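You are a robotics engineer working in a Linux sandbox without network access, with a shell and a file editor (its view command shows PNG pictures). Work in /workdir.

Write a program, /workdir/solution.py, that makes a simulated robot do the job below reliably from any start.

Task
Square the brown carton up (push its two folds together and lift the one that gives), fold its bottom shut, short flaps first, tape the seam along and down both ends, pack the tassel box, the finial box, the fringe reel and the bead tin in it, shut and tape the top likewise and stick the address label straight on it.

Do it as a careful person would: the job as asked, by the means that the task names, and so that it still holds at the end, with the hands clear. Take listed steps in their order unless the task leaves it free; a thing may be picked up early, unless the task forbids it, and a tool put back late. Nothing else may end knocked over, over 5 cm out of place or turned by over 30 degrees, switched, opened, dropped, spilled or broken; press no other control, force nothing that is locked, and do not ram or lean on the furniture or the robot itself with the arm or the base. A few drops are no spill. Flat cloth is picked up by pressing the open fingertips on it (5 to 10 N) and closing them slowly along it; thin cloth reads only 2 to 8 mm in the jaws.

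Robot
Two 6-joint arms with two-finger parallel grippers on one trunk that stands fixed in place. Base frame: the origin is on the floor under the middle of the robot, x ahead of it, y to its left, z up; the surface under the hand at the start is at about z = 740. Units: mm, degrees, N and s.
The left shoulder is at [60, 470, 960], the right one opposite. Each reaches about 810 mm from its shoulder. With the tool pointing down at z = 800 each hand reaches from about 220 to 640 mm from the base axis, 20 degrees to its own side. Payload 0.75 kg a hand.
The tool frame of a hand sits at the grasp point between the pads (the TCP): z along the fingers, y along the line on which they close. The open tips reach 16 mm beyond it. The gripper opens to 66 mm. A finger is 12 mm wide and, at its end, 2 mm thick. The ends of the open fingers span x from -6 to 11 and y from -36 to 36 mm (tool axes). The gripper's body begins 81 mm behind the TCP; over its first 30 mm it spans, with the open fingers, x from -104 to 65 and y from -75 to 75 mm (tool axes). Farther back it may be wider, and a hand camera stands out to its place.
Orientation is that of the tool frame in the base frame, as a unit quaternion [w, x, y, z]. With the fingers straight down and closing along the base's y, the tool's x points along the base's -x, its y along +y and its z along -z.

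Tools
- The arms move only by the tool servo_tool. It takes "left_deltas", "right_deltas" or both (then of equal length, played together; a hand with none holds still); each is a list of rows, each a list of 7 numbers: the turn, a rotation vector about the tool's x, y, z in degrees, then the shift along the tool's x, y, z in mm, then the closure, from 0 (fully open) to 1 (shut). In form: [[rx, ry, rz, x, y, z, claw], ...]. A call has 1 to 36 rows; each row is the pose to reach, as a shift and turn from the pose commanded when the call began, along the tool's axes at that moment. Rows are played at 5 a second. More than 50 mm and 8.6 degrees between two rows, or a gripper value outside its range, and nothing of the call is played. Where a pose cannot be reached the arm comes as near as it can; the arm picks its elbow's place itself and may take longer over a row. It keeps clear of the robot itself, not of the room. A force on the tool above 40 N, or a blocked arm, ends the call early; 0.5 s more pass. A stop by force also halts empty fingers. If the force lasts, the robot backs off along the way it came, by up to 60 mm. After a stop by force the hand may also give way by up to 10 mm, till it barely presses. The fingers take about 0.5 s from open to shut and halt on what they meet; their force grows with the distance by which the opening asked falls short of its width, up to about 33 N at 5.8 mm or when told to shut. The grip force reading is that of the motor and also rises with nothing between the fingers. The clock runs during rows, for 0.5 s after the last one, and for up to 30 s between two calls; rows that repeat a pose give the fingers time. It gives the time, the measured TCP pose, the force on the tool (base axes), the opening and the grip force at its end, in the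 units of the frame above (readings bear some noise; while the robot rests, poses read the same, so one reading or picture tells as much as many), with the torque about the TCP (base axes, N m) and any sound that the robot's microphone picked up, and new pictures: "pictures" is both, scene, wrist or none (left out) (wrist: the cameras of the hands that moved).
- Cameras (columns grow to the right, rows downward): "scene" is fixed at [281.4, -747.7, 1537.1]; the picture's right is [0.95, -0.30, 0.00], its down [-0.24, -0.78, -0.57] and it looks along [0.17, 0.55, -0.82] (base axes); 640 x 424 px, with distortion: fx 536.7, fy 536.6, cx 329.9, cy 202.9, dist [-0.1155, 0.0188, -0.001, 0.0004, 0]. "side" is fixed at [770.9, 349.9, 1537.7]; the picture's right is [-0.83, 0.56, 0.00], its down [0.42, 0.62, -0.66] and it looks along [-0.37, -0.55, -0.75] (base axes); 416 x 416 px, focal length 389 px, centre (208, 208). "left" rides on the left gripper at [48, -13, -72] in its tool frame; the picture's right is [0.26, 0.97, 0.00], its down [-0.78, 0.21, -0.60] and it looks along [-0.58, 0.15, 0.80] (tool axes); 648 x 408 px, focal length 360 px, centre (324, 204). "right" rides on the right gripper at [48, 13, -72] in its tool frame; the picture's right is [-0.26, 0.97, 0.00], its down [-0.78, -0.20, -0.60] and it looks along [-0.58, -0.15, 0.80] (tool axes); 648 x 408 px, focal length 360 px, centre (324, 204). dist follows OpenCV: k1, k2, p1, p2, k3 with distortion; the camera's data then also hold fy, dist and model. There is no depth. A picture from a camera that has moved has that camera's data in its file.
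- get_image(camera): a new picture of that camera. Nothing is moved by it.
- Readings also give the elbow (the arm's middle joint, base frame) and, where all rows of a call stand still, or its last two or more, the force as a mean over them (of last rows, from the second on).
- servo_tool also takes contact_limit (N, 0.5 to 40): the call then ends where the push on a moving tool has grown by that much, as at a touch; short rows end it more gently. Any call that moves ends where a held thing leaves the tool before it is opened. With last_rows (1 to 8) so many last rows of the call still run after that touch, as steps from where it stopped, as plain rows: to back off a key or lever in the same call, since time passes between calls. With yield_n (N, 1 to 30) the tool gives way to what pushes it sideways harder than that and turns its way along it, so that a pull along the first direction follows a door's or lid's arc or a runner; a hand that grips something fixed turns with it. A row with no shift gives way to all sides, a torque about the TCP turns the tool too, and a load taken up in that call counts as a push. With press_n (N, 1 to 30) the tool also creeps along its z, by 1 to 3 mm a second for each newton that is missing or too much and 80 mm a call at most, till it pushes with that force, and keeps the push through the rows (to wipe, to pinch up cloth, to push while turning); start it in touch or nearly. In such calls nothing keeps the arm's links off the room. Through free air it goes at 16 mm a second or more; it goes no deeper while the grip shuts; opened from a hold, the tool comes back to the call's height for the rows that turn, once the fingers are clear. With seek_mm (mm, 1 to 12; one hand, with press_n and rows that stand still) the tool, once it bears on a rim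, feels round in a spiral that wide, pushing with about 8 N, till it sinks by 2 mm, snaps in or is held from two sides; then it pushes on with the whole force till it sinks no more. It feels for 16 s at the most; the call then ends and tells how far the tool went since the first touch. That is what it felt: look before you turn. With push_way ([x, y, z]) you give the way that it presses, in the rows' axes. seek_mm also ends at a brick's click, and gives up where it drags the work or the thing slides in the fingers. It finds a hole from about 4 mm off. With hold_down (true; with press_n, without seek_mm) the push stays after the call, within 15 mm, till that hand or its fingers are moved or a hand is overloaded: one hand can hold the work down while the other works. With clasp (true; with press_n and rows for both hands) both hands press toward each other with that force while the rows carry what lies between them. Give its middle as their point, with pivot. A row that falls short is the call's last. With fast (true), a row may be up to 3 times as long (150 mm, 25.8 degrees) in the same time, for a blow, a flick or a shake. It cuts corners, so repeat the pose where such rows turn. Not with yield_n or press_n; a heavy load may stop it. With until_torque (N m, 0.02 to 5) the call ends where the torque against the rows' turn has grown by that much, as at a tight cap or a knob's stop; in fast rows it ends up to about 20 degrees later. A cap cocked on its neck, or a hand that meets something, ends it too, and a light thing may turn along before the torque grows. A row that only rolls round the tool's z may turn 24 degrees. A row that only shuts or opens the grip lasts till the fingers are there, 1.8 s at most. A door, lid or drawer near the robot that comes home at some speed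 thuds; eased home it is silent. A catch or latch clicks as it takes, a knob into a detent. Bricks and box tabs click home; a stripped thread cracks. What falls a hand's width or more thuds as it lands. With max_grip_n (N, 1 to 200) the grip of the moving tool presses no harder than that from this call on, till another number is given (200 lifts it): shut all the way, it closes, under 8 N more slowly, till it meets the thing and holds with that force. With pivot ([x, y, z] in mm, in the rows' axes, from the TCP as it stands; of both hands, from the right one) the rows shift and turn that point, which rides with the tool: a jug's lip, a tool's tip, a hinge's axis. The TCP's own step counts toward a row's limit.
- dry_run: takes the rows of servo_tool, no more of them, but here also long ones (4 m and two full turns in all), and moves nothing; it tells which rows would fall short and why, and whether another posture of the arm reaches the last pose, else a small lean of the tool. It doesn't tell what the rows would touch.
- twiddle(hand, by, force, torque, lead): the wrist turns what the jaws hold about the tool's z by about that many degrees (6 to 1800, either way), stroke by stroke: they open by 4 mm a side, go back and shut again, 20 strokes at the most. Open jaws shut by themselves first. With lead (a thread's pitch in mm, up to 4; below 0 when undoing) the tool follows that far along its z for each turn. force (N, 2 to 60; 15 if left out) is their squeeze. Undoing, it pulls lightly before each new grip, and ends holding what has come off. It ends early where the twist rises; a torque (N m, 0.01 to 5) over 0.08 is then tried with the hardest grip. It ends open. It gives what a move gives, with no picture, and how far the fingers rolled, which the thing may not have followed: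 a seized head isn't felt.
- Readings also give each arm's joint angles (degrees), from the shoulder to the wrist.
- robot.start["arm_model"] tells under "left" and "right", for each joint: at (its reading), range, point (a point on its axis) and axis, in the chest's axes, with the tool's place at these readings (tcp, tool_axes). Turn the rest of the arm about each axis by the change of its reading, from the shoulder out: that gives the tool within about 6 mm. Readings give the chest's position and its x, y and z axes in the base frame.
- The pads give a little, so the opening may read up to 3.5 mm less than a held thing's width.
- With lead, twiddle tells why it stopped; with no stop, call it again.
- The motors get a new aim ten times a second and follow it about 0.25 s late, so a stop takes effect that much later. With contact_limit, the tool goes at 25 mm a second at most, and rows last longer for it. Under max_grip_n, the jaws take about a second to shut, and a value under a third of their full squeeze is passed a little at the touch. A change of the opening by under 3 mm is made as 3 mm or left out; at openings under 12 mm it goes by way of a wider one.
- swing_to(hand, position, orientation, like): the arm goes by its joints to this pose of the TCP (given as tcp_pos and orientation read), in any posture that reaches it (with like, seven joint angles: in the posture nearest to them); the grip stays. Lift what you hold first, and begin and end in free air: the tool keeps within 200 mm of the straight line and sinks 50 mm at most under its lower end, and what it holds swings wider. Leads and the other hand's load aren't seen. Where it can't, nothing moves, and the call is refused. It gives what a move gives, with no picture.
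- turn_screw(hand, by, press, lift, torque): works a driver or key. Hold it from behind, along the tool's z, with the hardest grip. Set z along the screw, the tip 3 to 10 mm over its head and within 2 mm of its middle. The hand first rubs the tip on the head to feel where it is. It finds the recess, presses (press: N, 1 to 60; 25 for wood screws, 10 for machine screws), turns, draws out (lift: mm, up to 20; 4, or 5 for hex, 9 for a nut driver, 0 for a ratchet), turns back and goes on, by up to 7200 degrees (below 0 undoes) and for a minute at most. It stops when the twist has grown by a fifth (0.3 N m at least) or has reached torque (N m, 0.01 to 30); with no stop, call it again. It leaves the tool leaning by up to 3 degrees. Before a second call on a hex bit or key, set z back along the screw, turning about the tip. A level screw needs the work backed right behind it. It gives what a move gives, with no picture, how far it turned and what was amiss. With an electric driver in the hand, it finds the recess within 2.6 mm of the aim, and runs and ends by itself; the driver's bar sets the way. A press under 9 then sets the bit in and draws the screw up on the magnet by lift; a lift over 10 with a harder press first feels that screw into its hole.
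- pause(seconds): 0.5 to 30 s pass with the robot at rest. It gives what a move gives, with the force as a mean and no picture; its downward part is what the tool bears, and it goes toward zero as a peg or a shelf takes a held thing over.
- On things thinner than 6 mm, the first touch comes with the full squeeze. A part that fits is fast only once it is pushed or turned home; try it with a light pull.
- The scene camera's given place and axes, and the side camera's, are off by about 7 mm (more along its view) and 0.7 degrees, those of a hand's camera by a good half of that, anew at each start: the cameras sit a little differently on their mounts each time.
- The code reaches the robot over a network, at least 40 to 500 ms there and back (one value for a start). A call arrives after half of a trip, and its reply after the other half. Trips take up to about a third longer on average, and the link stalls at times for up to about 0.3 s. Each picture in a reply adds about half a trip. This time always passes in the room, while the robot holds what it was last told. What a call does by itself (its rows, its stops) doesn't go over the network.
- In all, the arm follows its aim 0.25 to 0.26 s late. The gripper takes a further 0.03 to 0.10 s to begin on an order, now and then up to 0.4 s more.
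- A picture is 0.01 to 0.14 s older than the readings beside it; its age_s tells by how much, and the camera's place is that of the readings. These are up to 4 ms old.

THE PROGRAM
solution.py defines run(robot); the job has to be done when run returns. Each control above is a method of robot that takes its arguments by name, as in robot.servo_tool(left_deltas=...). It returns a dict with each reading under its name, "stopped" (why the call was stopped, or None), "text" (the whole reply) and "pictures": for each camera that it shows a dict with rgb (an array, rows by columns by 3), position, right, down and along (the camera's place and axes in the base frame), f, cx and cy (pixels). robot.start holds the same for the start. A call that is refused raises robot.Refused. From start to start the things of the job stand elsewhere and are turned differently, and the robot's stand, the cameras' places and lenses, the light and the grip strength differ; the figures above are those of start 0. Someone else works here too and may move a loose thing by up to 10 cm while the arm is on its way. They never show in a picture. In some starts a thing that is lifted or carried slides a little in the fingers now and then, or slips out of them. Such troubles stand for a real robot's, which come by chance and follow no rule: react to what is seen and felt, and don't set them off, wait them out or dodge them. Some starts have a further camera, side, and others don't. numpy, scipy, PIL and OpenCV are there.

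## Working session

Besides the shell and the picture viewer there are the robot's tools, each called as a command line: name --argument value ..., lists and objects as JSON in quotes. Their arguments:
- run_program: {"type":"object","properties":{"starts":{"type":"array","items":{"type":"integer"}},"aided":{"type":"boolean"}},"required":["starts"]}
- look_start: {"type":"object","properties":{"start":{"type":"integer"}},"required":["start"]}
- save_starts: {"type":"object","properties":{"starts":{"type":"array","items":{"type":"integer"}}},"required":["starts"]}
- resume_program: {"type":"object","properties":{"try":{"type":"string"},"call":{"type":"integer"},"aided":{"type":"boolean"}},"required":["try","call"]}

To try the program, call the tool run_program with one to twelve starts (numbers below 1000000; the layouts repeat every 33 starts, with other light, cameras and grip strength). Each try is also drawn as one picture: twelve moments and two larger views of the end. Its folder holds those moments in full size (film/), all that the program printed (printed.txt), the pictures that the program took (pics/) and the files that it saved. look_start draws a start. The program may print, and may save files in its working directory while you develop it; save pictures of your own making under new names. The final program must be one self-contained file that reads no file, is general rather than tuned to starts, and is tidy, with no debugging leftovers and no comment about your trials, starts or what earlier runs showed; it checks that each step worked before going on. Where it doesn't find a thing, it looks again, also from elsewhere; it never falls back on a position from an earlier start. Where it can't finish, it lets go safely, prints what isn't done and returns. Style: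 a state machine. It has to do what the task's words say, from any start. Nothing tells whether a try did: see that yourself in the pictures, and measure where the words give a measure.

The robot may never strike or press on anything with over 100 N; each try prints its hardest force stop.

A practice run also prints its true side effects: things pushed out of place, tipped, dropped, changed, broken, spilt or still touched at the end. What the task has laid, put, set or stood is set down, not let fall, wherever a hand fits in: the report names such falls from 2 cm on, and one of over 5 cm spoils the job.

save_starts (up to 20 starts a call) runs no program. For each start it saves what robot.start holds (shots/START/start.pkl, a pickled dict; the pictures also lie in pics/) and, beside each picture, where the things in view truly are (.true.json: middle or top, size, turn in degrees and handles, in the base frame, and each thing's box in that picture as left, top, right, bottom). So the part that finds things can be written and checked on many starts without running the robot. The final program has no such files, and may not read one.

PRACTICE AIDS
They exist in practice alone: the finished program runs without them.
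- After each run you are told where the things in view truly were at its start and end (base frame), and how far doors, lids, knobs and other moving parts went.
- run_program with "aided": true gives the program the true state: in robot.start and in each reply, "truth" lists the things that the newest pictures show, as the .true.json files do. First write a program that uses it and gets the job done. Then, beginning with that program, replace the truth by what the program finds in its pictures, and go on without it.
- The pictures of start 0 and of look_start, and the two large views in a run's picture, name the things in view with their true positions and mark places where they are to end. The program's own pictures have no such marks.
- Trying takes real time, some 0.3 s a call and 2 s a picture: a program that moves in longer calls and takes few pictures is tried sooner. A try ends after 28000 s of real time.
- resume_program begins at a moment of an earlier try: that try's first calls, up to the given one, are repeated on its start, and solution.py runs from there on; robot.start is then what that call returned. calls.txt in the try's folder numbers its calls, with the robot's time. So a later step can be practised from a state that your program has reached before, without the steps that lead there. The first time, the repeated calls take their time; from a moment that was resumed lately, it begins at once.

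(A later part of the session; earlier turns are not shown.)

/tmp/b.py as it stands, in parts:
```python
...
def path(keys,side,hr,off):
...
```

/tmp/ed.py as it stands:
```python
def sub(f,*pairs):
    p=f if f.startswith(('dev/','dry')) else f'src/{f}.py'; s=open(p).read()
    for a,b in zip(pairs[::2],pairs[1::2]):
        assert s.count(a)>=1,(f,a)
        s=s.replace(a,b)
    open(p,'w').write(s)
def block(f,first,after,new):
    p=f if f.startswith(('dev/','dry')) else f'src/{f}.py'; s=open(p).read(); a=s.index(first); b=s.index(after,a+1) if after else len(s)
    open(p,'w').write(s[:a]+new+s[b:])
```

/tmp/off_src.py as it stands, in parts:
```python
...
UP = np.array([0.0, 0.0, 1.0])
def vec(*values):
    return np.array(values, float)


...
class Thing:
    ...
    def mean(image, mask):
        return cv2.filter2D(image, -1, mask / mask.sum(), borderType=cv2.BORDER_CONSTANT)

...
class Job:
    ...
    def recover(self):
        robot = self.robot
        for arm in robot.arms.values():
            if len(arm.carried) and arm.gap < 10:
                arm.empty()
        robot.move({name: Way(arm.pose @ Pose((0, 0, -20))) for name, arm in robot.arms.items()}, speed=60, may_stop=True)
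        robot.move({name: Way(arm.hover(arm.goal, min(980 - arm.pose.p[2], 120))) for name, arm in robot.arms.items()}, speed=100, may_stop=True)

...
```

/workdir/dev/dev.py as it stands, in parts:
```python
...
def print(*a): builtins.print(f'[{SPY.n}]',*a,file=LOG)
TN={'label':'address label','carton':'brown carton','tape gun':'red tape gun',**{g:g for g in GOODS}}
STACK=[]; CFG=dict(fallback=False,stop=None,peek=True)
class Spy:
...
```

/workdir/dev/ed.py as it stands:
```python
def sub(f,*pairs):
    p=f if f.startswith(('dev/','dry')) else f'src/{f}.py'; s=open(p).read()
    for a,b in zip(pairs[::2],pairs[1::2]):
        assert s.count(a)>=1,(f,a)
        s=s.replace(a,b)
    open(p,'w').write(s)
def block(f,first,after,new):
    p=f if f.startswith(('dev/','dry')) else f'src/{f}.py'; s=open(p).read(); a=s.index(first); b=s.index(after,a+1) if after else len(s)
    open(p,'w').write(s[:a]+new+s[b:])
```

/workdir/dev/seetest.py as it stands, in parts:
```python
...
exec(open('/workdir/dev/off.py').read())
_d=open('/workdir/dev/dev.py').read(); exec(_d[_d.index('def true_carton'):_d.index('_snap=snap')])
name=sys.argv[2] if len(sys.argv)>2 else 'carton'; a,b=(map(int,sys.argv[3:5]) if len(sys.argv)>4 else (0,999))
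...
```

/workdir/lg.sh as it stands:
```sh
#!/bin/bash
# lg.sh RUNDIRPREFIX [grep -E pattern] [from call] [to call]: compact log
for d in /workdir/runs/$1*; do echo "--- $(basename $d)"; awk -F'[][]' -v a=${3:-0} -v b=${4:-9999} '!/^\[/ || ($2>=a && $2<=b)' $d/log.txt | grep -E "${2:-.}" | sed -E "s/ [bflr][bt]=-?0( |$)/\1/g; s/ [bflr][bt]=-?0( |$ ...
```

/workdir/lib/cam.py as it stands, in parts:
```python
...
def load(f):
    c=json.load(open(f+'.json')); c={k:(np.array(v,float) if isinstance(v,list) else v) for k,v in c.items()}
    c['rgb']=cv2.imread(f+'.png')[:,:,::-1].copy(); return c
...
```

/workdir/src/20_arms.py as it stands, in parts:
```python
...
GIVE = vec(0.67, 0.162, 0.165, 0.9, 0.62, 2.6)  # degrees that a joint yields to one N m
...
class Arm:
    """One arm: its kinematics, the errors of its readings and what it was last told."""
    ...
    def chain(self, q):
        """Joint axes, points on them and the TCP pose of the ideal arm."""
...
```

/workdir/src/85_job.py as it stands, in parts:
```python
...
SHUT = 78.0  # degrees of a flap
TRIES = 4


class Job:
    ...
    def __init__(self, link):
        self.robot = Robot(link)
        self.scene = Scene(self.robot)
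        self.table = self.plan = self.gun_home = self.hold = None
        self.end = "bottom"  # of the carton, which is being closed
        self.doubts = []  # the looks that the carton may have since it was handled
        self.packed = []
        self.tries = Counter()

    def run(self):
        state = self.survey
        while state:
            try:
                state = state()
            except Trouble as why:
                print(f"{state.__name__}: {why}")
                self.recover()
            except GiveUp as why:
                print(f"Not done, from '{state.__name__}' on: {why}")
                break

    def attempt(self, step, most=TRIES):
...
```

```bash
cd /workdir; cat > /tmp/e.py <<'E'
exec(open('dev/ed.py').read())
sub('85_job','''            except Trouble as why:
                print(f"{state.__name__}: {why}")
                self.recover()
''','''            except Trouble as why:
                print(f"{state.__name__}: {why}")
                self.troubles += 1
                if self.troubles > MOST_TROUBLES:
                    break
                self.recover()
''','''        self.tries = Counter()
''','''        self.tries, self.troubles = Counter(), 0
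''','TRIES = 4\n','TRIES = 4\nMOST_TROUBLES = 8\n')
s=open('dev/dev.py').read()
s=s.replace("            s.n+=1\n","            s.n+=1\n            if s.n>CFG['calls'] or _time.time()-T0>CFG['real']: print('LIMIT'); raise Stop\n")
s=s.replace("CFG=dict(fallback=False,stop=None,peek=True)","CFG=dict(fallback=False,stop=None,peek=True,calls=480,real=3600); T0=_time.time()")
open('dev/dev.py','w').write(s)
E
python3 /tmp/e.py; grep -n LIMIT dev/dev.py | cut -c1-120; W=220 ./lg.sh 062_start0 '.' 0 400 | cut -c1-200 | head -190
```

```text
22:            if s.n>CFG['calls'] or _time.time()-T0>CFG['real']: print('LIMIT'); raise Stop
--- 062_start0
0 == survey bottom t=0
23 calibrated cpu16 carton: array-0.5 3.5 0.2 label: array-1.7 4.4 0.2 tape gun: array 2.7 3. -0.1 tassel box: array-1.4 2.8 0.2 fringe reel: array-1. 3.1 -0. finial box: array-1.4 3.1 0.8 bead tin: a
23 == make_room bottom t=35
26 see finial box 400.7 50.6 94.2 off -1.8 1.2 0.9 
33 == make_room bottom t=72
35 see tassel box 317.7 -7. 178.3 off -1.8 -0.5 0.1 
42 == make_room bottom t=90
44 see fringe reel 414. -31.8 0. off -1.5 0.7 -0.2 
51 == make_room bottom t=112
56 after drag_carton: lying 381 -213 89 ft=0 lw=2
56 == make_room bottom t=119
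59 see carton 381.3 -209.9 90. 2.6 off 0.8 -0.4 0.8 lying 381 -213 89 lw=2
64 after drag_carton: lying 375 -213 89 ft=0 lw=2
64 == make_room bottom t=131
67 see carton 375.7 -209.9 90.1 2.4 off 1.2 -0.4 0.9 lying 375 -213 89 lw=2
67 == square_up bottom t=134
75 after start_folds: lying 377 -210 90 lw=19
75 == square_up bottom t=156
78 see carton 377.1 -207.2 90.1 19.8 off 0.6 -0.7 -0.1 lying 377 -210 90 lw=19
87 after square_carton: lying 377 -211 90 lt=1 lw=73
87 == square_up bottom t=181
90 see carton 377.8 -207.5 90.3 72.5 off 1.3 0. 0.1 lying 377 -211 90 lt=1 lw=73
90 == stand_up bottom t=189
97 after turn_carton: bottom 371 -84 106 z876 t90 lt=1 lw=88
97 == stand_up bottom t=210
102 see carton 370.4 -81.8 106. 90.1 -1.2 -0.8 2.8 0. off -0.2 -1.4 -0.2 bottom 371 -84 106 z876 t90 lt=1 lw=88
102 == fold_short bottom t=223
108 after fold_short_flaps: bottom 370 -84 108 z876 t90 lb=89 lt=1 lw=88 rb=83
108 == fold_short bottom t=241
111 see carton 370. -83.6 107.4 90.5 -1.3 90. 2.9 90.2 off -0. -2.6 -0.8 bottom 370 -84 108 z876 t90 lb=89 lt=1 lw=88 rb=83
111 == fold_long bottom t=248
117 after slide_carton: bottom 392 -162 133 z876 t90 lb=89 lt=1 lw=88 rb=83
122 see carton 390.3 -158.6 134.1 92. -0.9 90. 0.4 90. off -0.9 0.4 0.9 bottom 392 -162 133 z876 t90 lb=89 lt=1 lw=88 rb=83
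132 after fold_long_flaps: bottom 402 -177 135 z876 t90 bb=90 bt=-2 fb=90 lb=90 lt=1 lw=92 rb=90
132 == tape bottom t=296
134 see carton 404.4 -170.4 136. 86.7 45. 90. 0. 90. off 2.5 3. 0.8 bottom 402 -177 135 z876 t90 bb=90 bt=-2 fb=90 ft=4 lb=90 lt=1 lw=92 rb=90
134 == fold_long bottom t=299
144 after fold_long_flaps: bottom 396 -207 140 z876 t90 bb=57 bt=-1 fb=53 lb=89 lt=1 lw=91 rb=88
144 == tape bottom t=326
146 see carton 397.9 -201.6 140.2 86.6 45. 90. 45. 90. off 2.4 0.8 -0. bottom 396 -206 140 z876 t90 bb=57 bt=-1 fb=53 lb=89 lt=1 lw=91 rb=88
146 == fold_long bottom t=330
152 after slide_carton: bottom 386 -161 129 z876 t90 bb=53 fb=47 lb=89 lt=1 lw=88 rb=89
157 see carton 385.1 -157.9 129.7 93. 49.1 90. 45. 90. off -0.9 -0.3 0.4 bottom 386 -161 129 z876 t90 bb=53 fb=47 lb=89 lt=1 lw=88 rb=89
167 after fold_long_flaps: bottom 393 -172 133 z876 t90 bb=90 bt=-2 fb=90 ft=2 lb=90 lt=1 lw=92 rb=90
167 == tape bottom t=374
169 see carton 393.3 -166.4 133.4 87.3 90. 90. 88.7 90. off 1.1 2.2 0.2 bottom 393 -172 133 z876 t90 bb=90 bt=-2 fb=90 ft=2 lb=90 lt=1 lw=92 rb=90
173 see tape gun 460.4 -628.3 5. off 1.9 1.2 -0.2 
179 ! tape_seam heard: rip
180 ! tape_seam heard: rip
183 ! tape_seam heard: rip rip rip rip
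185 ! tape_seam heard: rip rip rip
187 ! tape_seam heard: rip
188 ! tape_seam heard: rip
189 ! tape_seam heard: rip
190 ! tape_seam heard: snap
192 after tape_seam: bottom 395 -170 133 z876 t90 bb=90 fb=90 lb=90 lt=1 lw=92 rb=90
192 == put_gun_back bottom t=443
198 == check_tape bottom t=463
202 see carton 394.8 -166.9 134.2 87. 86.7 89.9 86.6 89.9 off 0.6 -0.4 0.9 bottom 395 -170 133 z876 t90 bb=90 fb=90 lb=90 lt=1 lw=92 rb=90
202 == turn_over bottom t=473
208 after slide_carton: bottom 378 -174 101 z876 t90 bb=90 fb=90 lb=90 lt=1 lw=92 rb=90
213 see carton 378.8 -170.5 100.6 87. 93.1 90.1 91.7 88.6 off 0.3 1.5 0.3 bottom 379 -176 100 z876 t90 bb=90 fb=90 lb=90 lt=1 lw=92 rb=90
219 after turn_carton: top 377 -174 101 z792 t90 bb=90 fb=90 lb=90 lt=1 lw=92 rb=90
219 == pack top t=517
222 see carton 376.7 -170.8 101.1 91.3 -0.3 1.8 2.8 0. off -0.2 -0.1 -0.2 top 377 -174 101 z792 t90 lb=90 lt=1 lw=92 rb=90
226 after slide_carton: top 360 -73 124 z792 t90 lb=90 lt=1 lw=92 rb=90
229 see carton 358.4 -70.7 124.4 92. 0.2 0. 1.6 -0.1 off -0.8 -0.8 0.2 top 360 -73 124 z792 t90 lb=90 lt=1 lw=92 rb=90
231 see tassel box 514. 174.8 -29.1 off -4.5 1.3 0.7 
243 after stow: top 363 -71 124 z792 t90 bb=90 fb=90 lb=90 lt=1 lw=92
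245 extra shot after stow
245 == pack top t=576
248 see carton 361.1 -69.5 124.4 92.1 1.1 0. 1.3 0.4 off -1.1 -1.6 0.1 top 363 -71 124 z792 t90 lb=90 lt=1 lw=92 rb=90
250 see finial box 314.3 175. -45. off -3.2 -0.5 -0.2 
254 ! stow stopped in row 4 left hand: the held thing left the tool; 
256 after stow: top 363 -71 124 z792 t90 bb=90 fb=90 lb=90 lt=1 lw=92
256 pack: stopped in row 4 left hand: the held thing left the tool; 
258 == pack top t=596
261 see carton 361.4 -69.6 124.4 92.1 1.3 0. 2.1 0.8 off -0.8 -1.6 0.2 top 363 -71 124 z792 t90 lb=90 lt=1 lw=92 rb=90
270 after stow: top 363 -71 124 z792 t90 bb=90 fb=90 lb=90 lt=1 lw=92
272 extra shot after stow
272 == pack top t=619
275 see carton 361.4 -69.4 124.4 92.2 0.5 0. -2.1 0.3 off -0.8 -1.5 0.2 top 363 -71 124 z792 t90 lb=90 lt=1 lw=92 rb=90
277 see fringe reel 375.1 252.7 -30. off -3.4 -0.8 -30.2 
277 VISION FAIL fringe reel 379. 250. 0.
287 after stow: top 363 -71 124 z792 t90 bb=90 fb=90 lb=90 lt=1 lw=92
289 extra shot after stow
289 == pack top t=650
292 see carton 361.4 -69.3 124.6 92.6 1.6 -2.5 1.2 0.4 off -0.8 -1.4 0.4 top 363 -71 124 z792 t90 lb=90 lt=1 lw=92 rb=90
294 see bead tin 412.4 171.5 -0. off -3.1 -0. -0.2 
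304 after stow: top 363 -71 124 z792 t90 bb=90 lb=90 lt=1 lw=92 rb=90
306 extra shot after stow
306 == pack top t=678
306 == fold_short top t=678
309 see carton 361.4 -69.3 124.3 92.4 0.9 -1.5 2.1 0.8 off -0.8 -1.4 0.1 top 363 -71 124 z792 t90 lb=90 lt=1 lw=92 rb=90
315 after fold_short_flaps: top 363 -71 124 z792 t90 bb=90 lb=90 lt=80 lw=92 rb=90 rt=82
315 == fold_short top t=697
318 see carton 361.4 -69.3 124.6 92.3 -1.1 90. 1.6 90.1 off -0.7 -1.4 0.3 top 363 -71 124 z792 t90 lb=90 lt=80 lw=92 rb=90 rt=82
318 == fold_long top t=702
324 after slide_carton: top 393 -161 134 z792 t90 lb=90 lt=80 lw=92 rb=90 rt=82
329 see carton 391.4 -158.3 134.3 92.2 -1. 90.3 -0.3 90.2 off -1. -0.4 0.1 top 393 -161 134 z792 t90 lb=90 lt=80 lw=92 rb=90 rt=82
334 after fold_long_flaps: top 393 -161 132 z792 t90 ft=16 lb=90 lt=80 lw=91 rb=90 rt=83
334 fold_long: a long flap does not fold
336 == fold_long top t=736
339 see carton 382.4 -154.6 135.6 90.5 6.5 90.1 -0.1 90.2 off 0.8 -0.3 0.4 top 382 -158 135 z792 t90 ft=4 lb=90 lt=80 lw=90 rb=90 rt=82
344 after fold_long_flaps: top 383 -161 133 z792 t90 bt=1 ft=17 lb=90 lt=80 lw=90 rb=90 rt=83
344 fold_long: a long flap does not fold
346 == fold_long top t=755
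349 see carton 372.9 -154.8 137.2 90.3 6.9 90.1 1.4 90.1 off -0.1 -1.1 0. top 374 -157 137 z792 t90 bt=1 ft=6 lb=90 lt=80 lw=90 rb=90 rt=82
355 after slide_carton: top 391 -161 133 z792 t90 bt=1 ft=6 lb=90 lt=80 lw=90 rb=90 rt=82
360 see carton 390.5 -158.4 133.8 91.1 5.5 90.2 1.2 90. off -0.3 -1. 0.6 top 391 -161 133 z792 t90 bt=1 ft=6 lb=90 lt=80 lw=90 rb=90 rt=82
365 after fold_long_flaps: top 391 -163 131 z792 t90 bt=1 ft=17 lb=90 lt=80 lw=90 rb=90 rt=82
365 fold_long: a long flap does not fold
367 == fold_long top t=792
370 see carton 381.3 -158.2 134.9 90.3 7.2 90.1 1. 90. off -0.6 -0.5 -0.3 top 382 -161 135 z792 t90 bt=2 ft=6 lb=90 lt=80 lw=90 rb=90 rt=82
375 after fold_long_flaps: top 382 -163 133 z792 t90 bt=2 ft=17 lb=90 lt=81 lw=90 rb=90 rt=83
375 fold_long: a long flap does not fold
377 == fold_long top t=810
380 see carton 372.5 -157. 136.5 90.5 8. 90.2 1.5 90.1 off -0.5 -1.3 0.3 top 374 -159 136 z792 t90 bt=2 ft=6 lb=90 lt=80 lw=90 rb=90 rt=82
386 after slide_carton: top 392 -162 134 z792 t90 bt=1 ft=6 lb=90 lt=80 lw=90 rb=90 rt=82
391 see carton 390.7 -158.8 134.5 91. 6. 90.2 1.6 90. off -1.1 -0.2 0.3 top 392 -162 134 z792 t90 bt=1 ft=6 lb=90 lt=80 lw=90 rb=90 rt=82
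396 after fold_long_flaps: top 392 -163 132 z792 t90 bt=1 ft=17 lb=90 lt=80 lw=90 rb=90 rt=82
396 fold_long: a long flap does not fold
398 == fold_long top t=847
```

```bash
cd /workdir; for s in 18 5; do W=170 ./lg.sh 062_start$s '.' 85 400 | grep -v '== ' | cut -c1-170 | head -48; done
```

```text
--- 062_start18
85 see carton 369.7 -82. 106. 91.1 -0. 0. 0. 0. off 0.9 -0.3 -0.4 bottom 373 -80 107 z876 t90 lt=-0 lw=88
91 after fold_short_flaps: bottom 372 -82 108 z876 t90 lb=96 lw=88 rb=97
94 see carton 368.1 -82.6 107.5 91.7 -0.2 90. 1.3 90. off 0.6 0.5 0. bottom 372 -82 108 z876 t90 lb=96 lw=88 rb=97
100 after slide_carton: bottom 393 -158 133 z876 t90 lb=94 lw=88 rb=95
105 see carton 387.1 -159.3 133.2 93. -1.1 90. 1.8 90. off -1.7 0.7 0.7 bottom 393 -158 133 z876 t90 lb=94 lw=88 rb=95
115 after fold_long_flaps: bottom 399 -168 137 z876 t90 bb=90 bt=-2 fb=90 lb=90 lw=92 rb=90
117 see carton 397.5 -164.5 136.2 87.7 44.9 90. 0. 90. off 2.6 5.7 -0.3 bottom 399 -168 137 z876 t90 bb=90 bt=-2 fb=90 ft=4 lb=90 lw=92 rb=90
127 after fold_long_flaps: bottom 389 -190 142 z876 t90 bb=60 bt=-4 fb=53 lb=88 lw=90 rb=88
129 see carton 389.1 -187.2 140.2 88.1 44.9 90. 45. 90. off 3.1 4.7 -1.3 bottom 390 -190 142 z876 t90 bb=60 bt=-4 fb=53 lb=88 lw=90 rb=88
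135 after slide_carton: bottom 388 -166 137 z876 t90 bb=52 fb=53 lb=89 lw=88 rb=89
140 see carton 382.4 -165.7 137. 92.9 51.5 90. 50. 90. off -1.3 1.8 0.5 bottom 388 -166 137 z876 t90 bb=52 fb=53 lb=89 lw=88 rb=89
150 after fold_long_flaps: bottom 396 -174 142 z876 t90 bb=90 bt=-2 fb=90 lb=90 lw=92 rb=90
152 see carton 394.7 -169.8 141.9 87.9 0. 90. 0. 90. off 2.3 5.8 0.4 bottom 396 -174 142 z876 t90 bb=90 bt=-2 fb=90 ft=4 lb=90 lw=92 rb=90
158 after slide_carton: bottom 388 -136 120 z880 t90 bb=89 fb=53 lb=90 lw=88 rb=90
163 see carton NOT FOUND off None bottom 380 -138 120 z876 t90 bb=53 fb=53 lb=89 lw=88 rb=89
163 VISION FAIL carton 379.7 -137.5 120. 90. 53.2 88.9 53.2 88.9
165 see carton NOT FOUND off None bottom 380 -138 120 z876 t90 bb=53 fb=53 lb=89 lw=88 rb=89
165 VISION FAIL carton 379.7 -137.5 120. 90. 53.2 88.9 53.2 88.9
167 see carton 373.3 -139.5 118.4 91. 0. 90. 0. 90. off -2.5 -0.4 -1.1 bottom 380 -138 120 z876 t90 bb=53 fb=53 lb=89 lw=88 rb=89
173 after slide_carton: bottom 394 -158 132 z876 t90 bb=53 fb=53 lb=89 lw=88 rb=89
178 see carton NOT FOUND off None bottom 394 -158 132 z876 t90 bb=53 fb=53 lb=89 lw=88 rb=89
178 VISION FAIL carton 393.7 -157.5 132. 90. 53.2 88.9 53.2 88.9
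180 see carton NOT FOUND off None bottom 394 -158 132 z876 t90 bb=53 fb=53 lb=89 lw=88 rb=89
180 VISION FAIL carton 393.7 -157.5 132. 90. 53.2 88.9 53.2 88.9
182 see carton NOT FOUND off None bottom 394 -158 132 z876 t90 bb=53 fb=53 ft=1 lb=89 rb=89
182 VISION FAIL carton 393.7 -157.5 132. 90. 53.2 88.9 53.2 88.9
184 see carton 389.5 -158.8 131.5 91.4 0. 90. 0. 90. off -0.3 0.4 0. bottom 394 -158 132 z876 t90 bb=53 fb=53 lb=89 lw=88 rb=89
194 after fold_long_flaps: bottom 384 -194 137 z876 t90 bb=58 bt=-4 fb=53 lb=88 lw=90 rb=88
196 see carton NOT FOUND off None cpu1.9 bottom 384 -194 137 z876 t90 bb=58 bt=-4 fb=53 ft=3 lb=88 lw=90 rb=88
196 VISION FAIL carton 384.4 -193.8 137. 90. 55.6 88. 55.6 88. 
198 see carton 415.6 -94.7 154.6 90.5 -5.1 90. 45.2 90. off 1. -0.8 -0.8 bottom 418 -92 156 z876 t90 bb=51 bt=2 fb=53 lb=88 lw=89 rb=88
204 after slide_carton: bottom 393 -158 133 z876 t90 bb=51 bt=1 fb=53 lb=89 lw=88 rb=89
209 see carton 386.5 -158.8 132.8 93.6 0.5 90. 43.9 90. off -2.3 1.2 0.3 bottom 393 -158 133 z876 t90 bb=51 fb=53 lb=89 lw=88 rb=89
219 after fold_long_flaps: bottom 399 -172 139 z876 t90 bb=90 bt=-2 fb=90 lb=90 lw=91 rb=90
221 see carton 399. -168. 138.6 88.1 0. 90. 0. 90. off 3.5 6. 0.1 bottom 399 -172 139 z876 t90 bb=90 bt=-2 fb=90 ft=4 lb=90 lw=91 rb=90
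227 after slide_carton: bottom 389 -162 136 z876 t90 bb=53 fb=53 lb=89 lw=88 rb=89
232 see carton NOT FOUND off None bottom 389 -162 136 z876 t90 bb=53 fb=53 lb=89 lw=88 rb=89
232 VISION FAIL carton 388.7 -162. 136. 90. 53. 88.9 53. 88.9
234 see carton NOT FOUND off None bottom 389 -162 136 z876 t90 bb=53 fb=53 lb=89 lw=88 rb=89
234 VISION FAIL carton 388.7 -162. 136. 90. 53. 88.9 53. 88.9
236 see carton NOT FOUND off None bottom 389 -162 136 z876 t90 bb=53 fb=53 ft=1 lb=89 rb=89
236 VISION FAIL carton 388.7 -162. 136. 90. 53. 88.9 53. 88.9
238 see carton 387.9 -161.2 136.8 91.9 0. 90. 0. 90. off 3.1 2.4 1.3 bottom 389 -162 136 z876 t90 bb=53 fb=53 ft=1 lb=89 rb=89
248 after fold_long_flaps: bottom 385 -193 141 z876 t90 bb=62 bt=-5 fb=53 lb=88 lw=90 rb=88
250 see carton 383.7 -188.3 140.3 89.6 45. 90. 45. 90. off 3. 6. -0.2 bottom 385 -193 141 z876 t90 bb=62 bt=-4 fb=53 ft=4 lb=88 lw=90 rb=88
250 Not done from fold_long on: cannot fold the long flaps
250 END t=512 bottom 385 -193 141 z876 t90 bb=62 bt=-4 fb=53 ft=4 lb=88 lw=90 rb=88
--- 062_start5
87 see carton 403.9 -152.6 87.3 19.7 off 0.4 -0.1 0.4 lying 403 -151 87 lt=0 lw=20
96 after square_carton: lying 404 -153 88 lt=0 lw=73
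99 see carton 404.7 -154.5 87.5 73.6 off 0.2 0. -0.4 lying 404 -153 88 lt=0 lw=73
106 after turn_carton: bottom 368 -80 106 z876 t90 lt=0 lw=88
111 see carton 369.3 -80.8 106.2 91.1 -0.6 0. 11.1 0. off 0.7 0.4 0.3 bottom 368 -80 106 z876 t90 lt=0 lw=88
117 after fold_short_flaps: bottom 370 -80 108 z876 t90 lb=92 lw=88 rb=92
120 see carton 370.7 -80.9 107.7 91.7 -1.1 90.1 1.1 90.1 off 0.7 0.1 -0.2 bottom 370 -80 108 z876 t90 lb=92 lw=88 rb=92
126 after slide_carton: bottom 391 -160 132 z876 t90 lb=92 lw=88 rb=92
131 see carton 390.1 -160. 132.7 92.4 -1. 90.1 1.1 90. off -1.1 1.1 0.9 bottom 391 -160 132 z876 t90 lb=92 lw=88 rb=92
141 after fold_long_flaps: bottom 401 -170 138 z876 t90 bb=90 bt=-2 fb=90 lb=90 lw=92 rb=90
143 see carton 403.9 -167.4 137.4 87.3 45. 90. 0. 90. off 2.7 4.6 -0.4 bottom 401 -170 138 z876 t90 bb=90 bt=-2 fb=90 ft=3 lb=90 lw=92 rb=90
149 after slide_carton: bottom 386 -160 134 z876 t90 bb=52 fb=53 lb=89 lw=88 rb=89
154 see carton 385.6 -161. 134.2 93.2 52.9 90. 0. 90. off -0.6 0.7 0.3 bottom 386 -160 134 z876 t90 bb=52 fb=53 ft=1 lb=89 lw=88 rb=89
164 after fold_long_flaps: bottom 378 -194 141 z876 t90 bb=58 bt=-4 fb=53 lb=88 lw=90 rb=88
166 see carton 381.7 -191.7 139.9 88.9 45. 90. 45. 90. off 3.7 4.3 -0.9 bottom 378 -194 141 z876 t90 bb=58 bt=-4 fb=53 ft=3 lb=88 lw=90 rb=88
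172 after slide_carton: bottom 388 -160 133 z876 t90 bb=53 bt=1 fb=48 lb=89 lw=88 rb=89
177 see carton 386.8 -160.6 133.6 93.4 52.5 90. 44.4 90. off -1.4 1.4 0.7 bottom 388 -160 133 z876 t90 bb=53 fb=48 lb=89 lw=88 rb=89
187 after fold_long_flaps: bottom 396 -171 139 z876 t90 bb=90 bt=-2 fb=90 ft=3 lb=90 lw=92 rb=90
189 see carton 398.2 -167.6 139.5 88.8 45. 90. 0. 90. off 1.5 5. 0.6 bottom 396 -171 139 z876 t90 bb=90 bt=-2 fb=90 ft=3 lb=90 lw=92 rb=90
195 after slide_carton: bottom 387 -158 133 z876 t90 bb=53 fb=53 lb=89 lw=88 rb=89
200 see carton NOT FOUND off None bottom 387 -158 133 z876 t90 bb=53 fb=53 ft=1 lb=89 lw=88 rb=89
200 VISION FAIL carton 386.7 -158.4 133. 90. 53. 88.9 53. 88.9
202 see carton 388.8 -160.5 132.6 91.6 52. 90. 0. 90.1 off 1.6 -0.6 -0.2 bottom 387 -158 133 z876 t90 bb=53 bt=-1 fb=53 lb=89 lw=88 rb=89
212 after fold_long_flaps: bottom 378 -192 140 z876 t90 bb=56 bt=-5 fb=53 lb=88 lw=90 rb=88
214 see carton 380.4 -190.4 140.7 90.7 0. 90. 45. 90. off 1.6 3.3 0.8 bottom 378 -192 140 z876 t90 bb=56 bt=-4 fb=53 lb=88 lw=90 rb=88
220 after slide_carton: bottom 386 -162 135 z876 t90 bb=53 fb=53 lb=89 lw=88 rb=89
225 see carton 385.7 -162.5 134.8 92.8 0.6 90. 49.4 90. off -0.5 1.1 -0.1 bottom 386 -162 135 z876 t90 bb=53 fb=53 ft=1 lb=89 lw=88 rb=89
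235 after fold_long_flaps: bottom 396 -171 141 z876 t90 bb=90 bt=-2 fb=90 ft=3 lb=90 lw=90 rb=90
237 see carton 399.1 -168.9 140.7 90.4 45. 90. 0. 90. off 2.7 3.5 -0.2 bottom 396 -171 141 z876 t90 bb=90 bt=-2 fb=90 ft=3 lb=90 lw=90 rb=90
243 after slide_carton: bottom 372 -127 114 z878 t89 bb=90 fb=90 lb=90 lw=88 rb=90
248 see carton NOT FOUND off None bottom 378 -130 115 z876 t90 bb=53 fb=53 lb=89 lw=88 rb=89
248 VISION FAIL carton 378. -129.5 115. 90. 53.3 88.9 53.3 88.9
250 see carton 379.7 -132.3 114.7 91.4 51.8 87.9 0. 90. off 1.2 -1.3 -0.2 bottom 378 -130 115 z876 t90 bb=53 fb=53 ft=1 lb=89 lw=88 rb=89
256 after slide_carton: bottom 389 -158 132 z876 t90 bb=53 fb=53 lb=89 lw=88 rb=89
261 see carton 388.4 -158.2 132.4 93. 53.1 90. 0. 90. off -0.8 0.8 0.6 bottom 389 -158 132 z876 t90 bb=53 fb=53 ft=1 lb=89 lw=88 rb=89
271 after fold_long_flaps: bottom 380 -189 139 z876 t90 bb=57 bt=-2 fb=53 lb=88 lw=90 rb=88
273 see carton 385. -186.2 138.3 88.1 45. 90. 45. 90. off 4.3 4.1 -0.5 bottom 380 -189 139 z876 t90 bb=57 bt=-2 fb=53 ft=3 lb=88 lw=90 rb=88
273 Not done from fold_long on: cannot fold the long flaps
273 END t=629 bottom 380 -189 139 z876 t90 bb=57 bt=-2 fb=53 ft=3 lb=88 lw=90 rb=88
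```

```bash
cd /workdir; for s in 2 19 21; do W=170 ./lg.sh 062_start$s '.' 60 150 | grep -v '== ' | cut -c1-170 | head -16; done
```

```text
--- 062_start2
60 after drag_carton: lying 392 -190 74 ft=0 lw=2
63 see carton 394.8 -193.1 73.6 2.6 off 0.3 0.1 -0.2 lying 392 -190 74 lw=2
68 after drag_carton: lying 385 -211 73 ft=0 lw=2
71 see carton 387. -214.1 72.7 2.2 off -0.5 0.1 -0.1 lying 385 -211 73 lw=2
79 after start_folds: lying 386 -212 74 fb=1 lb=-1 lw=22 rb=1
82 see carton 388.3 -214.9 73.8 21.4 off -0.3 0.3 0. lying 386 -212 74 lb=-1 lw=22
91 after square_carton: lying 386 -215 74 lb=-1 lw=73 rb=1
94 see carton 388.8 -217.5 73.8 72.7 off 0.3 0.8 0.1 lying 386 -215 74 lb=-1 lw=73 rb=1
95 ! turn_carton the left wrist leant on something up to 11 N
96 ! turn_carton the left wrist leant on something up to 12 N
99 after turn_carton: bottom 360 -81 110 z876 t90 lb=-1 lw=84 rb=1
102 see carton 363. -83.6 109.5 94.7 0.7 -1.4 -6.1 0.7 off 0.6 0.8 -0.3 bottom 360 -81 110 z876 t90 fb=1 lb=-1 lw=84 rb=1
105 ! fold_short_flaps stopped in row 31 right hand: the force on the tool passed its limit at 40 N the readings are from after the stop; 
107 after fold_short_flaps: bottom 375 -76 162 z878 t91 bb=-2 fb=-1 ft=-1 lb=1 lw=26 rb=3
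107 fold_short: stopped in row 31 right hand: the force on the tool passed its limit at 40 N the readings are from after the stop; 
--- 062_start19
61 after start_folds: lying 405 -115 111 ft=0 lw=2
61 square_up: stopped in row 8 right hand: the arm was blocked hand on something outside; 
66 see carton 407.6 -104.9 111.7 2.5 off -3.2 2. 0.1 lying 405 -115 111 ft=0 lw=2
74 after start_folds: lying 404 -113 111 lt=0 lw=19
77 see carton 406.8 -102.2 111.7 19.1 off -3. 2.7 0.1 lying 404 -113 111 lt=0 lw=19
86 after square_carton: lying 397 -111 110 lt=0 lw=68
89 see carton 400.1 -100.7 111. 67.7 off -2.8 2.3 0.4 lying 397 -111 110 lt=0 lw=68
94 after turn_carton: bottom 362 -90 109 z876 t90 fb=1 lw=84
97 see carton 363.7 -84.3 108.1 93.6 0.1 0. 0. 0.5 off -4.5 -2.4 -1.6 bottom 362 -90 109 z876 t90 fb=1 lw=84
103 after fold_short_flaps: bottom 394 -127 168 z876 t90 bb=-1 lb=1 lw=58 rb=1 rt=-1
106 see carton NOT FOUND off None bottom 394 -127 168 z876 t90 bb=-1 lb=1 lw=58 rb=1
106 VISION FAIL carton 393.8 -126.6 168. 90. -0.8 1.3 -0.8 1.3
108 see carton NOT FOUND off None bottom 394 -127 168 z876 t90 bb=-1 bt=1 lb=1 lw=58 rb=1
108 VISION FAIL carton 393.8 -126.6 168. 90. -0.8 1.3 -0.8 1.3
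110 see carton NOT FOUND off None bottom 394 -127 168 z876 t90 bb=-1 lb=1 lw=58 rb=1
--- 062_start21
61 see carton 434.2 -88.9 94.2 7.6 off -0.7 -1.5 -0.6 lying 437 -84 95 lw=7
69 after start_folds: lying 438 -82 95 lt=0 lw=19
72 see carton 436.3 -87.2 94.5 19. off 0.4 -1.9 -0.3 lying 438 -82 95 lt=0 lw=19
81 after square_carton: lying 437 -91 95 lt=0 lw=74
84 see carton 435.5 -94. 94.6 74.5 off 0.4 0.3 -0.2 lying 437 -91 95 lt=0 lw=74
91 after turn_carton: bottom 371 -77 108 z876 t90 lt=0 lw=87
96 see carton 370.6 -80. 108. 93.5 0.6 0. -1.4 -1.8 off 1.8 0.3 0.2 bottom 371 -77 108 z876 t90 lt=0 lw=87
102 after fold_short_flaps: bottom 387 -80 184 z876 t90 bb=-1 bt=1 fb=-1 lb=1 lw=51 rb=1
105 see carton NOT FOUND off None cpu1.0 bottom 387 -80 184 z876 t90 bb=-1 fb=-1 lb=1 lw=51 rb=1
105 VISION FAIL carton 387.1 -80.3 184. 90. -0.7 1.2 -0.7 1.2
107 see carton NOT FOUND off None bottom 387 -80 184 z876 t90 bb=-1 bt=1 fb=-1 lb=1 lw=51 rb=1
107 VISION FAIL carton 387.1 -80.3 184. 90. -0.7 1.2 -0.7 1.2
109 see carton NOT FOUND off None bottom 387 -80 184 z876 t90 bb=-1 fb=-1 lb=1 lw=51 rb=1
109 VISION FAIL carton 387.1 -80.3 184. 90. -0.7 1.2 -0.7 1.2
111 see carton NOT FOUND off None bottom 387 -80 184 z876 t90 bb=-1 fb=-1 lb=1 lw=51 rb=1
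```

```bash
cd /workdir; cat mv.py | head -30; python3 mv.py 062_start21 97 101; python3 mv.py 062_start5 112 116;  python3 mv.py 062_start19 98 102; ls runs/062_start21/pics | sed -n 1,200p | awk 'NR>95 && NR<130' | grep png | tr '\n' ' '
```

```text
# mv.py RUNDIR first last [hands]: the recorded moves
import sys,pickle,glob,numpy as np
np.set_printoptions(precision=0,suppress=True,linewidth=200)
def recs(run):
    f=open(glob.glob(f'/workdir/runs/{run}*/moves.pkl')[0],'rb'); out=[]
    while True:
        try: out.append(pickle.load(f))
        except EOFError: return out
I=lambda v:' '.join(f'{x:.0f}' for x in v)
if __name__=='__main__':
    a,b=map(int,sys.argv[2:4]); H=sys.argv[4] if len(sys.argv)>4 else 'lr'
    for r in recs(sys.argv[1]):
        if r[0]=='move' and a<=r[1]<=b:
            print(r[1],r[2][-1][:9] if r[2] else '',*(f"| {h[0]} {I(d['tip'])} lag {I(d['lag'])} F {I(d['F'])} g{d['gap']:.1f}" for h,d in r[4].items() if h[0] in H))
97 fold_shor | l 322 70 1047 lag 1 -0 -1 F 2 0 4 g21.4 | r 420 -230 1048 lag 0 1 0 F 2 1 4 g21.8
98 fold_shor | l 326 58 973 lag -0 1 0 F 2 -2 4 g21.4 | r 415 -216 974 lag 0 0 1 F 2 -1 3 g21.8
99 fold_shor | l 341 15 884 lag 2 -1 8 F -7 11 5 g21.4 | r 409 -160 909 lag 7 16 33 F -10 -3 28 g21.8
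100 fold_shor | l 343 4 1030 lag 0 -1 -2 F -0 0 -6 g21.4 | r 399 -165 1030 lag 1 -0 -3 F -1 0 -5 g18.7
112 fold_shor | l 325 71 1046 lag -0 -1 -2 F 1 -0 4 g21.7 | r 414 -233 1049 lag 0 -0 1 F 2 1 3 g19.9
113 fold_shor | l 328 58 970 lag -1 1 -3 F 1 0 4 g21.7 | r 409 -219 974 lag -0 -0 1 F 3 -1 3 g19.9
114 fold_shor | l 343 14 879 lag 2 -1 2 F -6 9 -0 g18.9 | r 398 -177 877 lag 0 1 1 F -8 -3 2 g19.9
115 fold_shor | l 345 3 1030 lag 0 -2 -3 F 1 -2 -6 g18.9 | r 395 -167 1030 lag 1 -0 -3 F -1 1 -5 g19.9
98 fold_shor | l 315 69 1058 lag 1 2 10 F 7 -6 -1 g20.0 | r 413 -238 1052 lag 0 -3 4 F 1 -0 3 g20.0
99 fold_shor | l 321 54 985 lag 2 2 12 F 2 -1 4 g20.0 | r 411 -225 980 lag 3 -4 7 F 3 -0 4 g20.0
100 fold_shor | l 336 11 888 lag 4 -0 12 F -8 15 -0 g20.0 | r 408 -171 914 lag 13 8 37 F -11 -7 26 g19.8
101 fold_shor | l 335 1 1042 lag -1 1 9 F -0 -2 -6 g20.0 | r 394 -171 1035 lag 3 -2 2 F 0 1 -5 g20.0
1027_left.png 1029_left.png 1031_left.png 1033_left.png 1035_left.png 1037_left.png 1039_right.png 103_left.png 1041_right.png 1043_right.png 1045_right.png 104_right.png 1050_left.png 1051_right.png 1053_left.png 1055_left.png 1057_left.png 
```

```bash
cd /workdir; cat > /tmp/l.py <<'E'
import sys; sys.path.insert(0,'/workdir')
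import pickle,glob,numpy as np
np.set_printoptions(precision=1,suppress=True)
for s in (0,2,5,18,19,21):
    f=open(f'runs/062_start{s}/moves.pkl','rb'); out={'left':[],'right':[]}
    while True:
        try: r=pickle.load(f)
        except EOFError: break
        if r[1]>110: break
        if r[0]=='move' and r[2] and r[2][-1] in('look_from','hover'):
            for h,d in r[4].items(): out[h].append(np.r_[d['lag'],d['F']])
    print(s,*[f"{h} {np.mean(v,0)} sd {np.std(v,0)[:3]}" for h,v in out.items()])
E
python3 /tmp/l.py; python3 mv.py 062_start19 54 96 | cut -c1-130
```

```text
0 left [-0.4 -0.8  0.5 -0.6  3.1 -1. ] sd [1.8 1.5 2.5] right [ 0.9  0.2  0.   2.2 -0.1 -0.3] sd [1.1 1.4 1. ]
2 left [-0.2  0.5  0.3 -0.1  2.7 -0.8] sd [1.1 1.  2.3] right [-0.1  0.1  0.1  1.2 -0.8 -0.8] sd [1.1 1.  1.4]
5 left [ 0.1 -0.2 -0.4  0.4  1.7 -0.7] sd [1.  0.9 1.5] right [-0.3  0.2  0.4 -0.1 -1.1 -2.3] sd [1.4 1.1 1. ]
18 left [-0.7  0.  -0.3  0.2  0.3 -2.1] sd [1.  0.9 2. ] right [-0.2  0.2 -0.5  0.9 -0.6 -1.3] sd [1.  1.  1.3]
19 left [-1.7  0.7  3.8 -1.3  2.5 -2.3] sd [2.3 1.5 4.8] right [-0.  -1.8  2.2  1.7 -0.4  0.1] sd [1.3 2.2 2. ]
21 left [-0.2 -0.3 -0.7 -0.6  1.7 -2.4] sd [1.  0.9 1.4] right [ 0.1  0.2  0.4  2.5 -0.8  0.1] sd [0.7 0.6 0.9]
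54 put | l 363 203 823 lag 3 -2 5 F -1 -0 -6 g66.0 | r 331 -387 1079 lag 2 0 7 F 1 1 -3 g66.0
55 start_fol | l 374 -6 813 lag 4 -3 10 F -6 8 4 g0.0 | r 534 -424 813 lag 4 5 7 F -11 1 1 g0.0
56 start_fol | l 377 -30 749 lag -0 -8 6 F -3 6 6 g0.0 | r 525 -385 752 lag 1 26 5 F 4 -5 -3 g0.0
57 start_fol | l 377 -31 751 lag 0 -9 8 F -5 10 8 g0.0 | r 522 -379 794 lag 1 25 7 F -2 -8 -3 g0.0
58 start_fol | l 377 -30 757 lag 0 -8 14 F -6 12 18 g0.0 | r 512 -367 866 lag 10 -12 7 F 4 -10 -5 g0.0
59 start_fol | l 377 -30 762 lag 0 0 0 F -1 2 2 g0.0 | r 509 -349 917 lag 0 0 0 F -5 -1 1 g0.0
62  | l 381 -22 785 lag 5 -5 8 F 7 -10 -6 g0.0 | r 511 -349 939 lag 4 -2 2 F -0 -0 -5 g0.0
63  | l 379 -20 907 lag 3 -3 9 F 8 -10 -3 g0.0 | r 510 -348 969 lag 3 -2 7 F 11 4 -0 g0.0
64 look_from | l 420 71 1034 lag -0 2 12 F -12 10 -6 g66.0 | r 423 -502 1022 lag 2 -2 1 F 6 -0 -2 g66.0
67 start_fol | l 359 23 814 lag 4 -4 11 F 2 -1 4 g0.0 | r 530 -400 812 lag 7 -3 6 F 3 0 4 g0.0
68 start_fol | l 364 8 741 lag 1 -0 -2 F -0 12 6 g0.0 | r 523 -377 750 lag 6 1 4 F 5 -17 -7 g0.0
69 start_fol | l 363 8 741 lag 1 -1 -2 F -3 13 6 g0.0 | r 524 -367 798 lag 10 5 12 F 6 -16 0 g0.0
70 start_fol | l 363 9 741 lag 1 0 -2 F -4 8 5 g0.0 | r 502 -324 870 lag 8 -1 12 F 2 -6 -2 g0.0
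71 start_fol | l 362 7 741 lag -0 -1 -2 F -3 6 2 g0.0 | r 501 -329 868 lag 7 -6 10 F 1 -1 5 g0.0
72 start_fol | l 355 32 831 lag 3 -4 8 F 7 -7 -6 g0.0 | r 527 -397 899 lag 3 -0 4 F 0 1 -6 g0.0
75 look_from | l 407 107 1055 lag -1 2 9 F -0 -0 -5 g66.0 | r 412 -467 1048 lag 3 -3 2 F 9 -0 2 g66.0
78 square_ca | l 358 24 813 lag 4 -6 10 F 1 -0 3 g0.0 | r 514 -358 873 lag 6 -2 7 F -12 -2 1 g60.1
79 square_ca | l 364 9 750 lag 3 -4 7 F -5 6 6 g0.0 | r 505 -332 805 lag 8 -4 4 F 12 1 -5 g60.1
80 square_ca | l 364 9 750 lag 3 -4 7 F -4 5 6 g0.0 | r 499 -321 832 lag 7 -4 4 F 10 -0 -5 g60.3
81 square_ca | l 365 10 749 lag 4 -3 6 F -4 8 6 g0.0 | r 455 -197 916 lag 20 -24 13 F -6 -16 14 g60.5
82 square_ca | l 327 100 900 lag 2 -4 7 F 6 -6 -4 g0.0 | r 445 -175 915 lag 10 -2 12 F 0 -3 11 g61.4
83 square_ca | l 327 101 899 lag 2 -3 6 F 6 -6 -3 g0.0 | r 398 -81 870 lag 2 -6 -1 F -8 -11 1 g60.1
84 square_ca | l 327 101 900 lag 2 -3 7 F 5 -4 -4 g0.0 | r 437 -178 974 lag 0 -1 3 F -0 1 -6 g60.1
87 look_from | l 383 161 1108 lag -3 1 9 F -9 6 -8 g66.0 | r 384 -412 1105 lag -1 -4 5 F 9 1 5 g66.0
90 turn_cart | l 337 19 851 lag 2 -5 9 F -2 4 6 g66.0 | r 466 -301 849 lag 7 -4 7 F -9 -1 5 g66.0
92 turn_cart | l 352 65 898 lag 3 -3 7 F 6 -6 -6 g66.0 | r 430 -222 897 lag 4 -1 6 F -8 -1 4 g66.0
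95 look_from | l 336 208 1158 lag -5 3 10 F -4 1 -6 g66.0 | r 337 -368 1153 lag 0 -2 3 F -1 2 -5 g66.0
```

```bash
cd /workdir; cat dev/off.py | head -20; cat > /tmp/l.py <<'E'
import sys; sys.path.insert(0,'/workdir')
import pickle,glob,numpy as np
for f in ('10_geometry','20_arms'): exec(open(f'src/{f}.py').read())
np.set_printoptions(precision=2,suppress=True,linewidth=200)
def tau(arm,q):
    axes, points, tool = arm.chain(q); shoulder, elbow, wrist = points[1:4]
    loads = [(1, -7.85 * UP, shoulder + 0.65 * (elbow - shoulder)),(2, -3.14 * UP, elbow + 0.35 * (wrist - elbow)),(3, -3.92 * UP, elbow + 0.85 * (wrist - elbow)),(4, -1.08 * UP, wrist + 45 * tool.R[:, 2]),(5, -5.40 * UP, wrist + tool.R @ vec(-12, 0, 105))]
    torque = np.zeros(6)
    for last, force, place in loads: torque[:last + 1] += np.sum(np.cross(place - points, force) * axes, axis=1)[:last + 1] / 1000
    return torque
for d in sorted(glob.glob('runs/05[5-9]*')+glob.glob('runs/06*')):
    try: f=open(d+'/moves.pkl','rb')
    except: continue
    out={'left':[],'right':[]}
    while True:
        try: r=pickle.load(f)
        except EOFError: break
        if r[1]>150: break
        if r[0]=='move' and r[2] and r[2][-1] in('look_from',):
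            for h,e in r[4].items():
                if 'q' in e and np.abs(e['q']-e['goal']).max()>0: out[h].append((tau(Arm(h),e['goal'])*GIVE,e['q']-e['goal']))
    s=d[5:]
    for h,v in out.items():
        if len(v)<4: continue
        v=np.array(v); k=(v[:,0]*v[:,1]).sum(0)/((v[:,0]**2).sum(0)+1e-9)
        s+=f" {h[0]} n{len(v)} k {k[1:5]} sd {(v[:,1]-k*v[:,0]).std(0)}"
    print(s)
print(v[:3,0])
E
python3 /tmp/l.py
```

```text
# offline: loads the sources
import glob,pickle,json,sys,time
_src=''.join(open(f).read()+'\n' for f in sorted(glob.glob('/workdir/src/[1-8]*.py')))
open('/tmp/off_src.py','w').write(_src); exec(compile(_src,'/tmp/off_src.py','exec'))
np.set_printoptions(precision=1,suppress=True,linewidth=220)
def overlay(shot,sightings,scale=1):
    im=np.ascontiguousarray((shot.rgb[:,:,::-1]*255).astype(np.uint8)); im[~shot.free]//=2
    im=cv2.resize(im,None,fx=scale,fy=scale,interpolation=cv2.INTER_CUBIC)
    for s in sightings:
        if s.shot is not shot or not len(s.found): continue
        P=shot.project(s.points(np.vstack(s.thing.parts())))
        for p,q,m in zip(P,s.found,s.misses()):
            a,b=[tuple(np.round(((x+.5)*scale-.5)*4).astype(int).tolist()) for x in(p,q)]
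            cv2.line(im,a,b,(0,0,255),1,shift=2); cv2.circle(im,a,4,(0,255,0) if abs(m)<2 else (0,0,255),-1,shift=2)
    return im
def sheet(ims,cols,out='/workdir/v/a.png',scale=1):
    ims=[cv2.resize(i,None,fx=scale,fy=scale,interpolation=cv2.INTER_AREA) for i in ims]
    while len(ims)%cols: ims.append(ims[0]*0)
    cv2.imwrite(out,np.vstack([np.hstack(ims[i:i+cols]) for i in range(0,len(ims),cols)]))
NOBALLS=(np.zeros((0,3)),np.zeros(0))Traceback (most recent call last):
  File "/tmp/l.py", line 21, in <module>
    if 'q' in e and np.abs(e['q']-e['goal']).max()>0: out[h].append((tau(Arm(h),e['goal'])*GIVE,e['q']-e['goal']))
                                  ~^^^^^^^^
KeyError: 'goal'
```

```bash
cd /workdir; sed -i "s/if 'q' in e and/if 'goal' in e and/" /tmp/l.py; python3 /tmp/l.py
```

```text
055_start0
055_start11
055_start18
055_start19
055_start2
055_start5
056_start18
057_start18
058_start18
059_start18
060_start0
060_start11
060_start18
060_start19
060_start2
060_start5
061_start18
062_start0 l n18 k [ 0.06 -0.44 -0.17  0.08] sd [0.2  0.35 0.44 0.57 0.3  0.65] r n18 k [ 0.2  -0.32 -0.04  0.28] sd [0.22 0.26 0.41 0.13 0.23 0.27]
062_start18 l n18 k [-0.13  0.07 -0.11  0.29] sd [0.19 0.4  0.39 0.49 0.21 0.31] r n18 k [ 0.03  0.08  0.01 -0.35] sd [0.17 0.2  0.26 0.23 0.14 0.27]
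062_start19 l n33 k [-0.91  0.01 -2.68  0.13] sd [0.56 0.73 0.67 0.57 0.5  0.59] r n33 k [-0.89  0.43 -0.34 -3.01] sd [0.66 0.73 0.43 0.34 0.46 0.59]
062_start2 l n28 k [-0.72  0.42 -0.18 -2.25] sd [0.36 0.93 0.5  0.43 0.4  0.38] r n28 k [-0.49  0.66 -2.93 -0.93] sd [0.59 0.57 0.36 0.68 0.17 0.5 ]
062_start21 l n35 k [ 0.2  -0.1  -0.07 -0.15] sd [0.14 0.19 0.23 0.19 0.21 0.2 ] r n35 k [-0.02 -0.12  0.2  -0.69] sd [0.14 0.19 0.25 0.13 0.17 0.18]
062_start5 l n18 k [ 0.09  0.06 -0.02 -0.4 ] sd [0.17 0.23 0.34 0.31 0.3  0.29] r n18 k [ 0.02  0.   -0.48  0.05] sd [0.24 0.27 0.4  0.22 0.19 0.26]
[[ 0.    0.79  0.48 -0.25  0.04  0.01]
 [ 0.    0.61  0.53 -0.19  0.13  0.07]
 [ 0.    1.    0.51 -0.42 -0.07  0.01]]
```

```bash
cd /workdir; cat > /tmp/l2.py <<'E'
exec(open('/tmp/l.py').read().split('for d in sorted')[0])
for d in sorted(glob.glob('runs/062*')):
    f=open(d+'/moves.pkl','rb'); out={'left':[],'right':[]}
    while True:
        try: r=pickle.load(f)
        except EOFError: break
        if r[1]>85: break
        if r[0]=='move' and r[2] and r[2][-1] in('look_from','hover'):
            for h,e in r[4].items():
                if 'goal' in e and np.abs(e['q']-e['goal']).max()>0: out[h].append((tau(Arm(h),e['goal'])*GIVE,e['q']-e['goal']))
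    for h,v in out.items():
        v=np.array(v); _,i=np.unique(v[:,1,1],return_index=True); v=v[np.sort(i)]
        print(d[5:],h[0],len(v),'sag',v[:,0].mean(0)[1:5],'res',v[:,1].mean(0),'sd',v[:,1].std(0))
        if '19' in d and h=='left': print(np.c_[v[:,0,1:3],v[:,1]])
E
python3 /tmp/l2.py
```

```text
062_start0 l 13 sag [ 1.03  0.54 -0.16  0.06] res [ 0.11  0.04 -0.25  0.02  0.16  0.09] sd [0.23 0.3  0.45 0.13 0.28 0.27]
062_start0 r 13 sag [ 0.72  0.51 -0.12 -0.03] res [-0.03  0.2  -0.25 -0.08 -0.02 -0.06] sd [0.17 0.27 0.46 0.08 0.22 0.21]
062_start18 l 15 sag [ 0.96  0.52 -0.14  0.05] res [ 0.05 -0.08  0.15 -0.02 -0.02 -0.06] sd [0.14 0.34 0.38 0.16 0.23 0.28]
062_start18 r 13 sag [ 0.7   0.51 -0.16 -0.02] res [ 0.07  0.03  0.06  0.05  0.02 -0.13] sd [0.16 0.2  0.28 0.27 0.14 0.33]
062_start19 l 11 sag [ 0.93  0.52 -0.14  0.05] res [ 0.05 -0.25  0.03  0.03 -0.04 -0.1 ] sd [0.19 0.75 0.71 0.27 0.46 0.3 ]
[[ 0.64  0.52  0.3   0.25  0.07 -0.34 -0.2  -0.05]
 [ 0.64  0.52  0.01 -0.05 -0.21  0.17  0.02  0.15]
 [ 1.37  0.57  0.03  0.73 -1.77 -0.2   1.03  0.41]
 [ 1.2   0.5  -0.06  0.17  0.15 -0.09  0.08  0.  ]
 [ 0.27  0.54  0.23 -0.47  0.11  0.66  0.22 -0.76]
 [ 1.1   0.52  0.01  0.06 -0.31 -0.03  0.08 -0.45]
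 [ 0.83  0.51 -0.2   0.23 -0.26 -0.3   0.03 -0.12]
 [ 0.87  0.41  0.33  0.36 -0.02  0.14 -0.16 -0.1 ]
 [ 1.06  0.48  0.24 -0.87  0.84 -0.09  0.02  0.18]
 [ 1.17  0.56 -0.2  -1.79  0.98  0.19 -0.88 -0.27]
 [ 1.07  0.56 -0.18 -1.39  0.74  0.23 -0.64 -0.09]]
062_start19 r 11 sag [ 0.77  0.5  -0.12 -0.03] res [-0.1  -0.11 -0.15  0.02  0.06 -0.13] sd [0.37 0.35 0.4  0.25 0.3  0.56]
062_start2 l 15 sag [ 0.98  0.53 -0.1   0.05] res [ 0.01 -0.04  0.06 -0.11  0.   -0.04] sd [0.11 0.37 0.5  0.3  0.32 0.34]
062_start2 r 14 sag [ 0.68  0.51 -0.14 -0.02] res [ 0.05  0.01  0.06 -0.01 -0.06 -0.08] sd [0.2  0.22 0.19 0.18 0.12 0.18]
062_start21 l 13 sag [ 0.96  0.53 -0.17  0.05] res [ 0.04  0.08 -0.   -0.03  0.04  0.02] sd [0.13 0.25 0.18 0.19 0.14 0.19]
062_start21 r 13 sag [ 0.76  0.51 -0.18 -0.03] res [ 0.02 -0.    0.01  0.02 -0.02 -0.02] sd [0.12 0.17 0.27 0.16 0.23 0.25]
062_start5 l 14 sag [ 0.99  0.52 -0.12  0.05] res [ 0.01  0.09 -0.14 -0.04  0.09  0.06] sd [0.14 0.2  0.33 0.22 0.28 0.3 ]
062_start5 r 14 sag [ 0.72  0.51 -0.16 -0.03] res [ 0.09 -0.03 -0.05  0.07  0.09 -0.02] sd [0.21 0.39 0.41 0.25 0.18 0.24]
```

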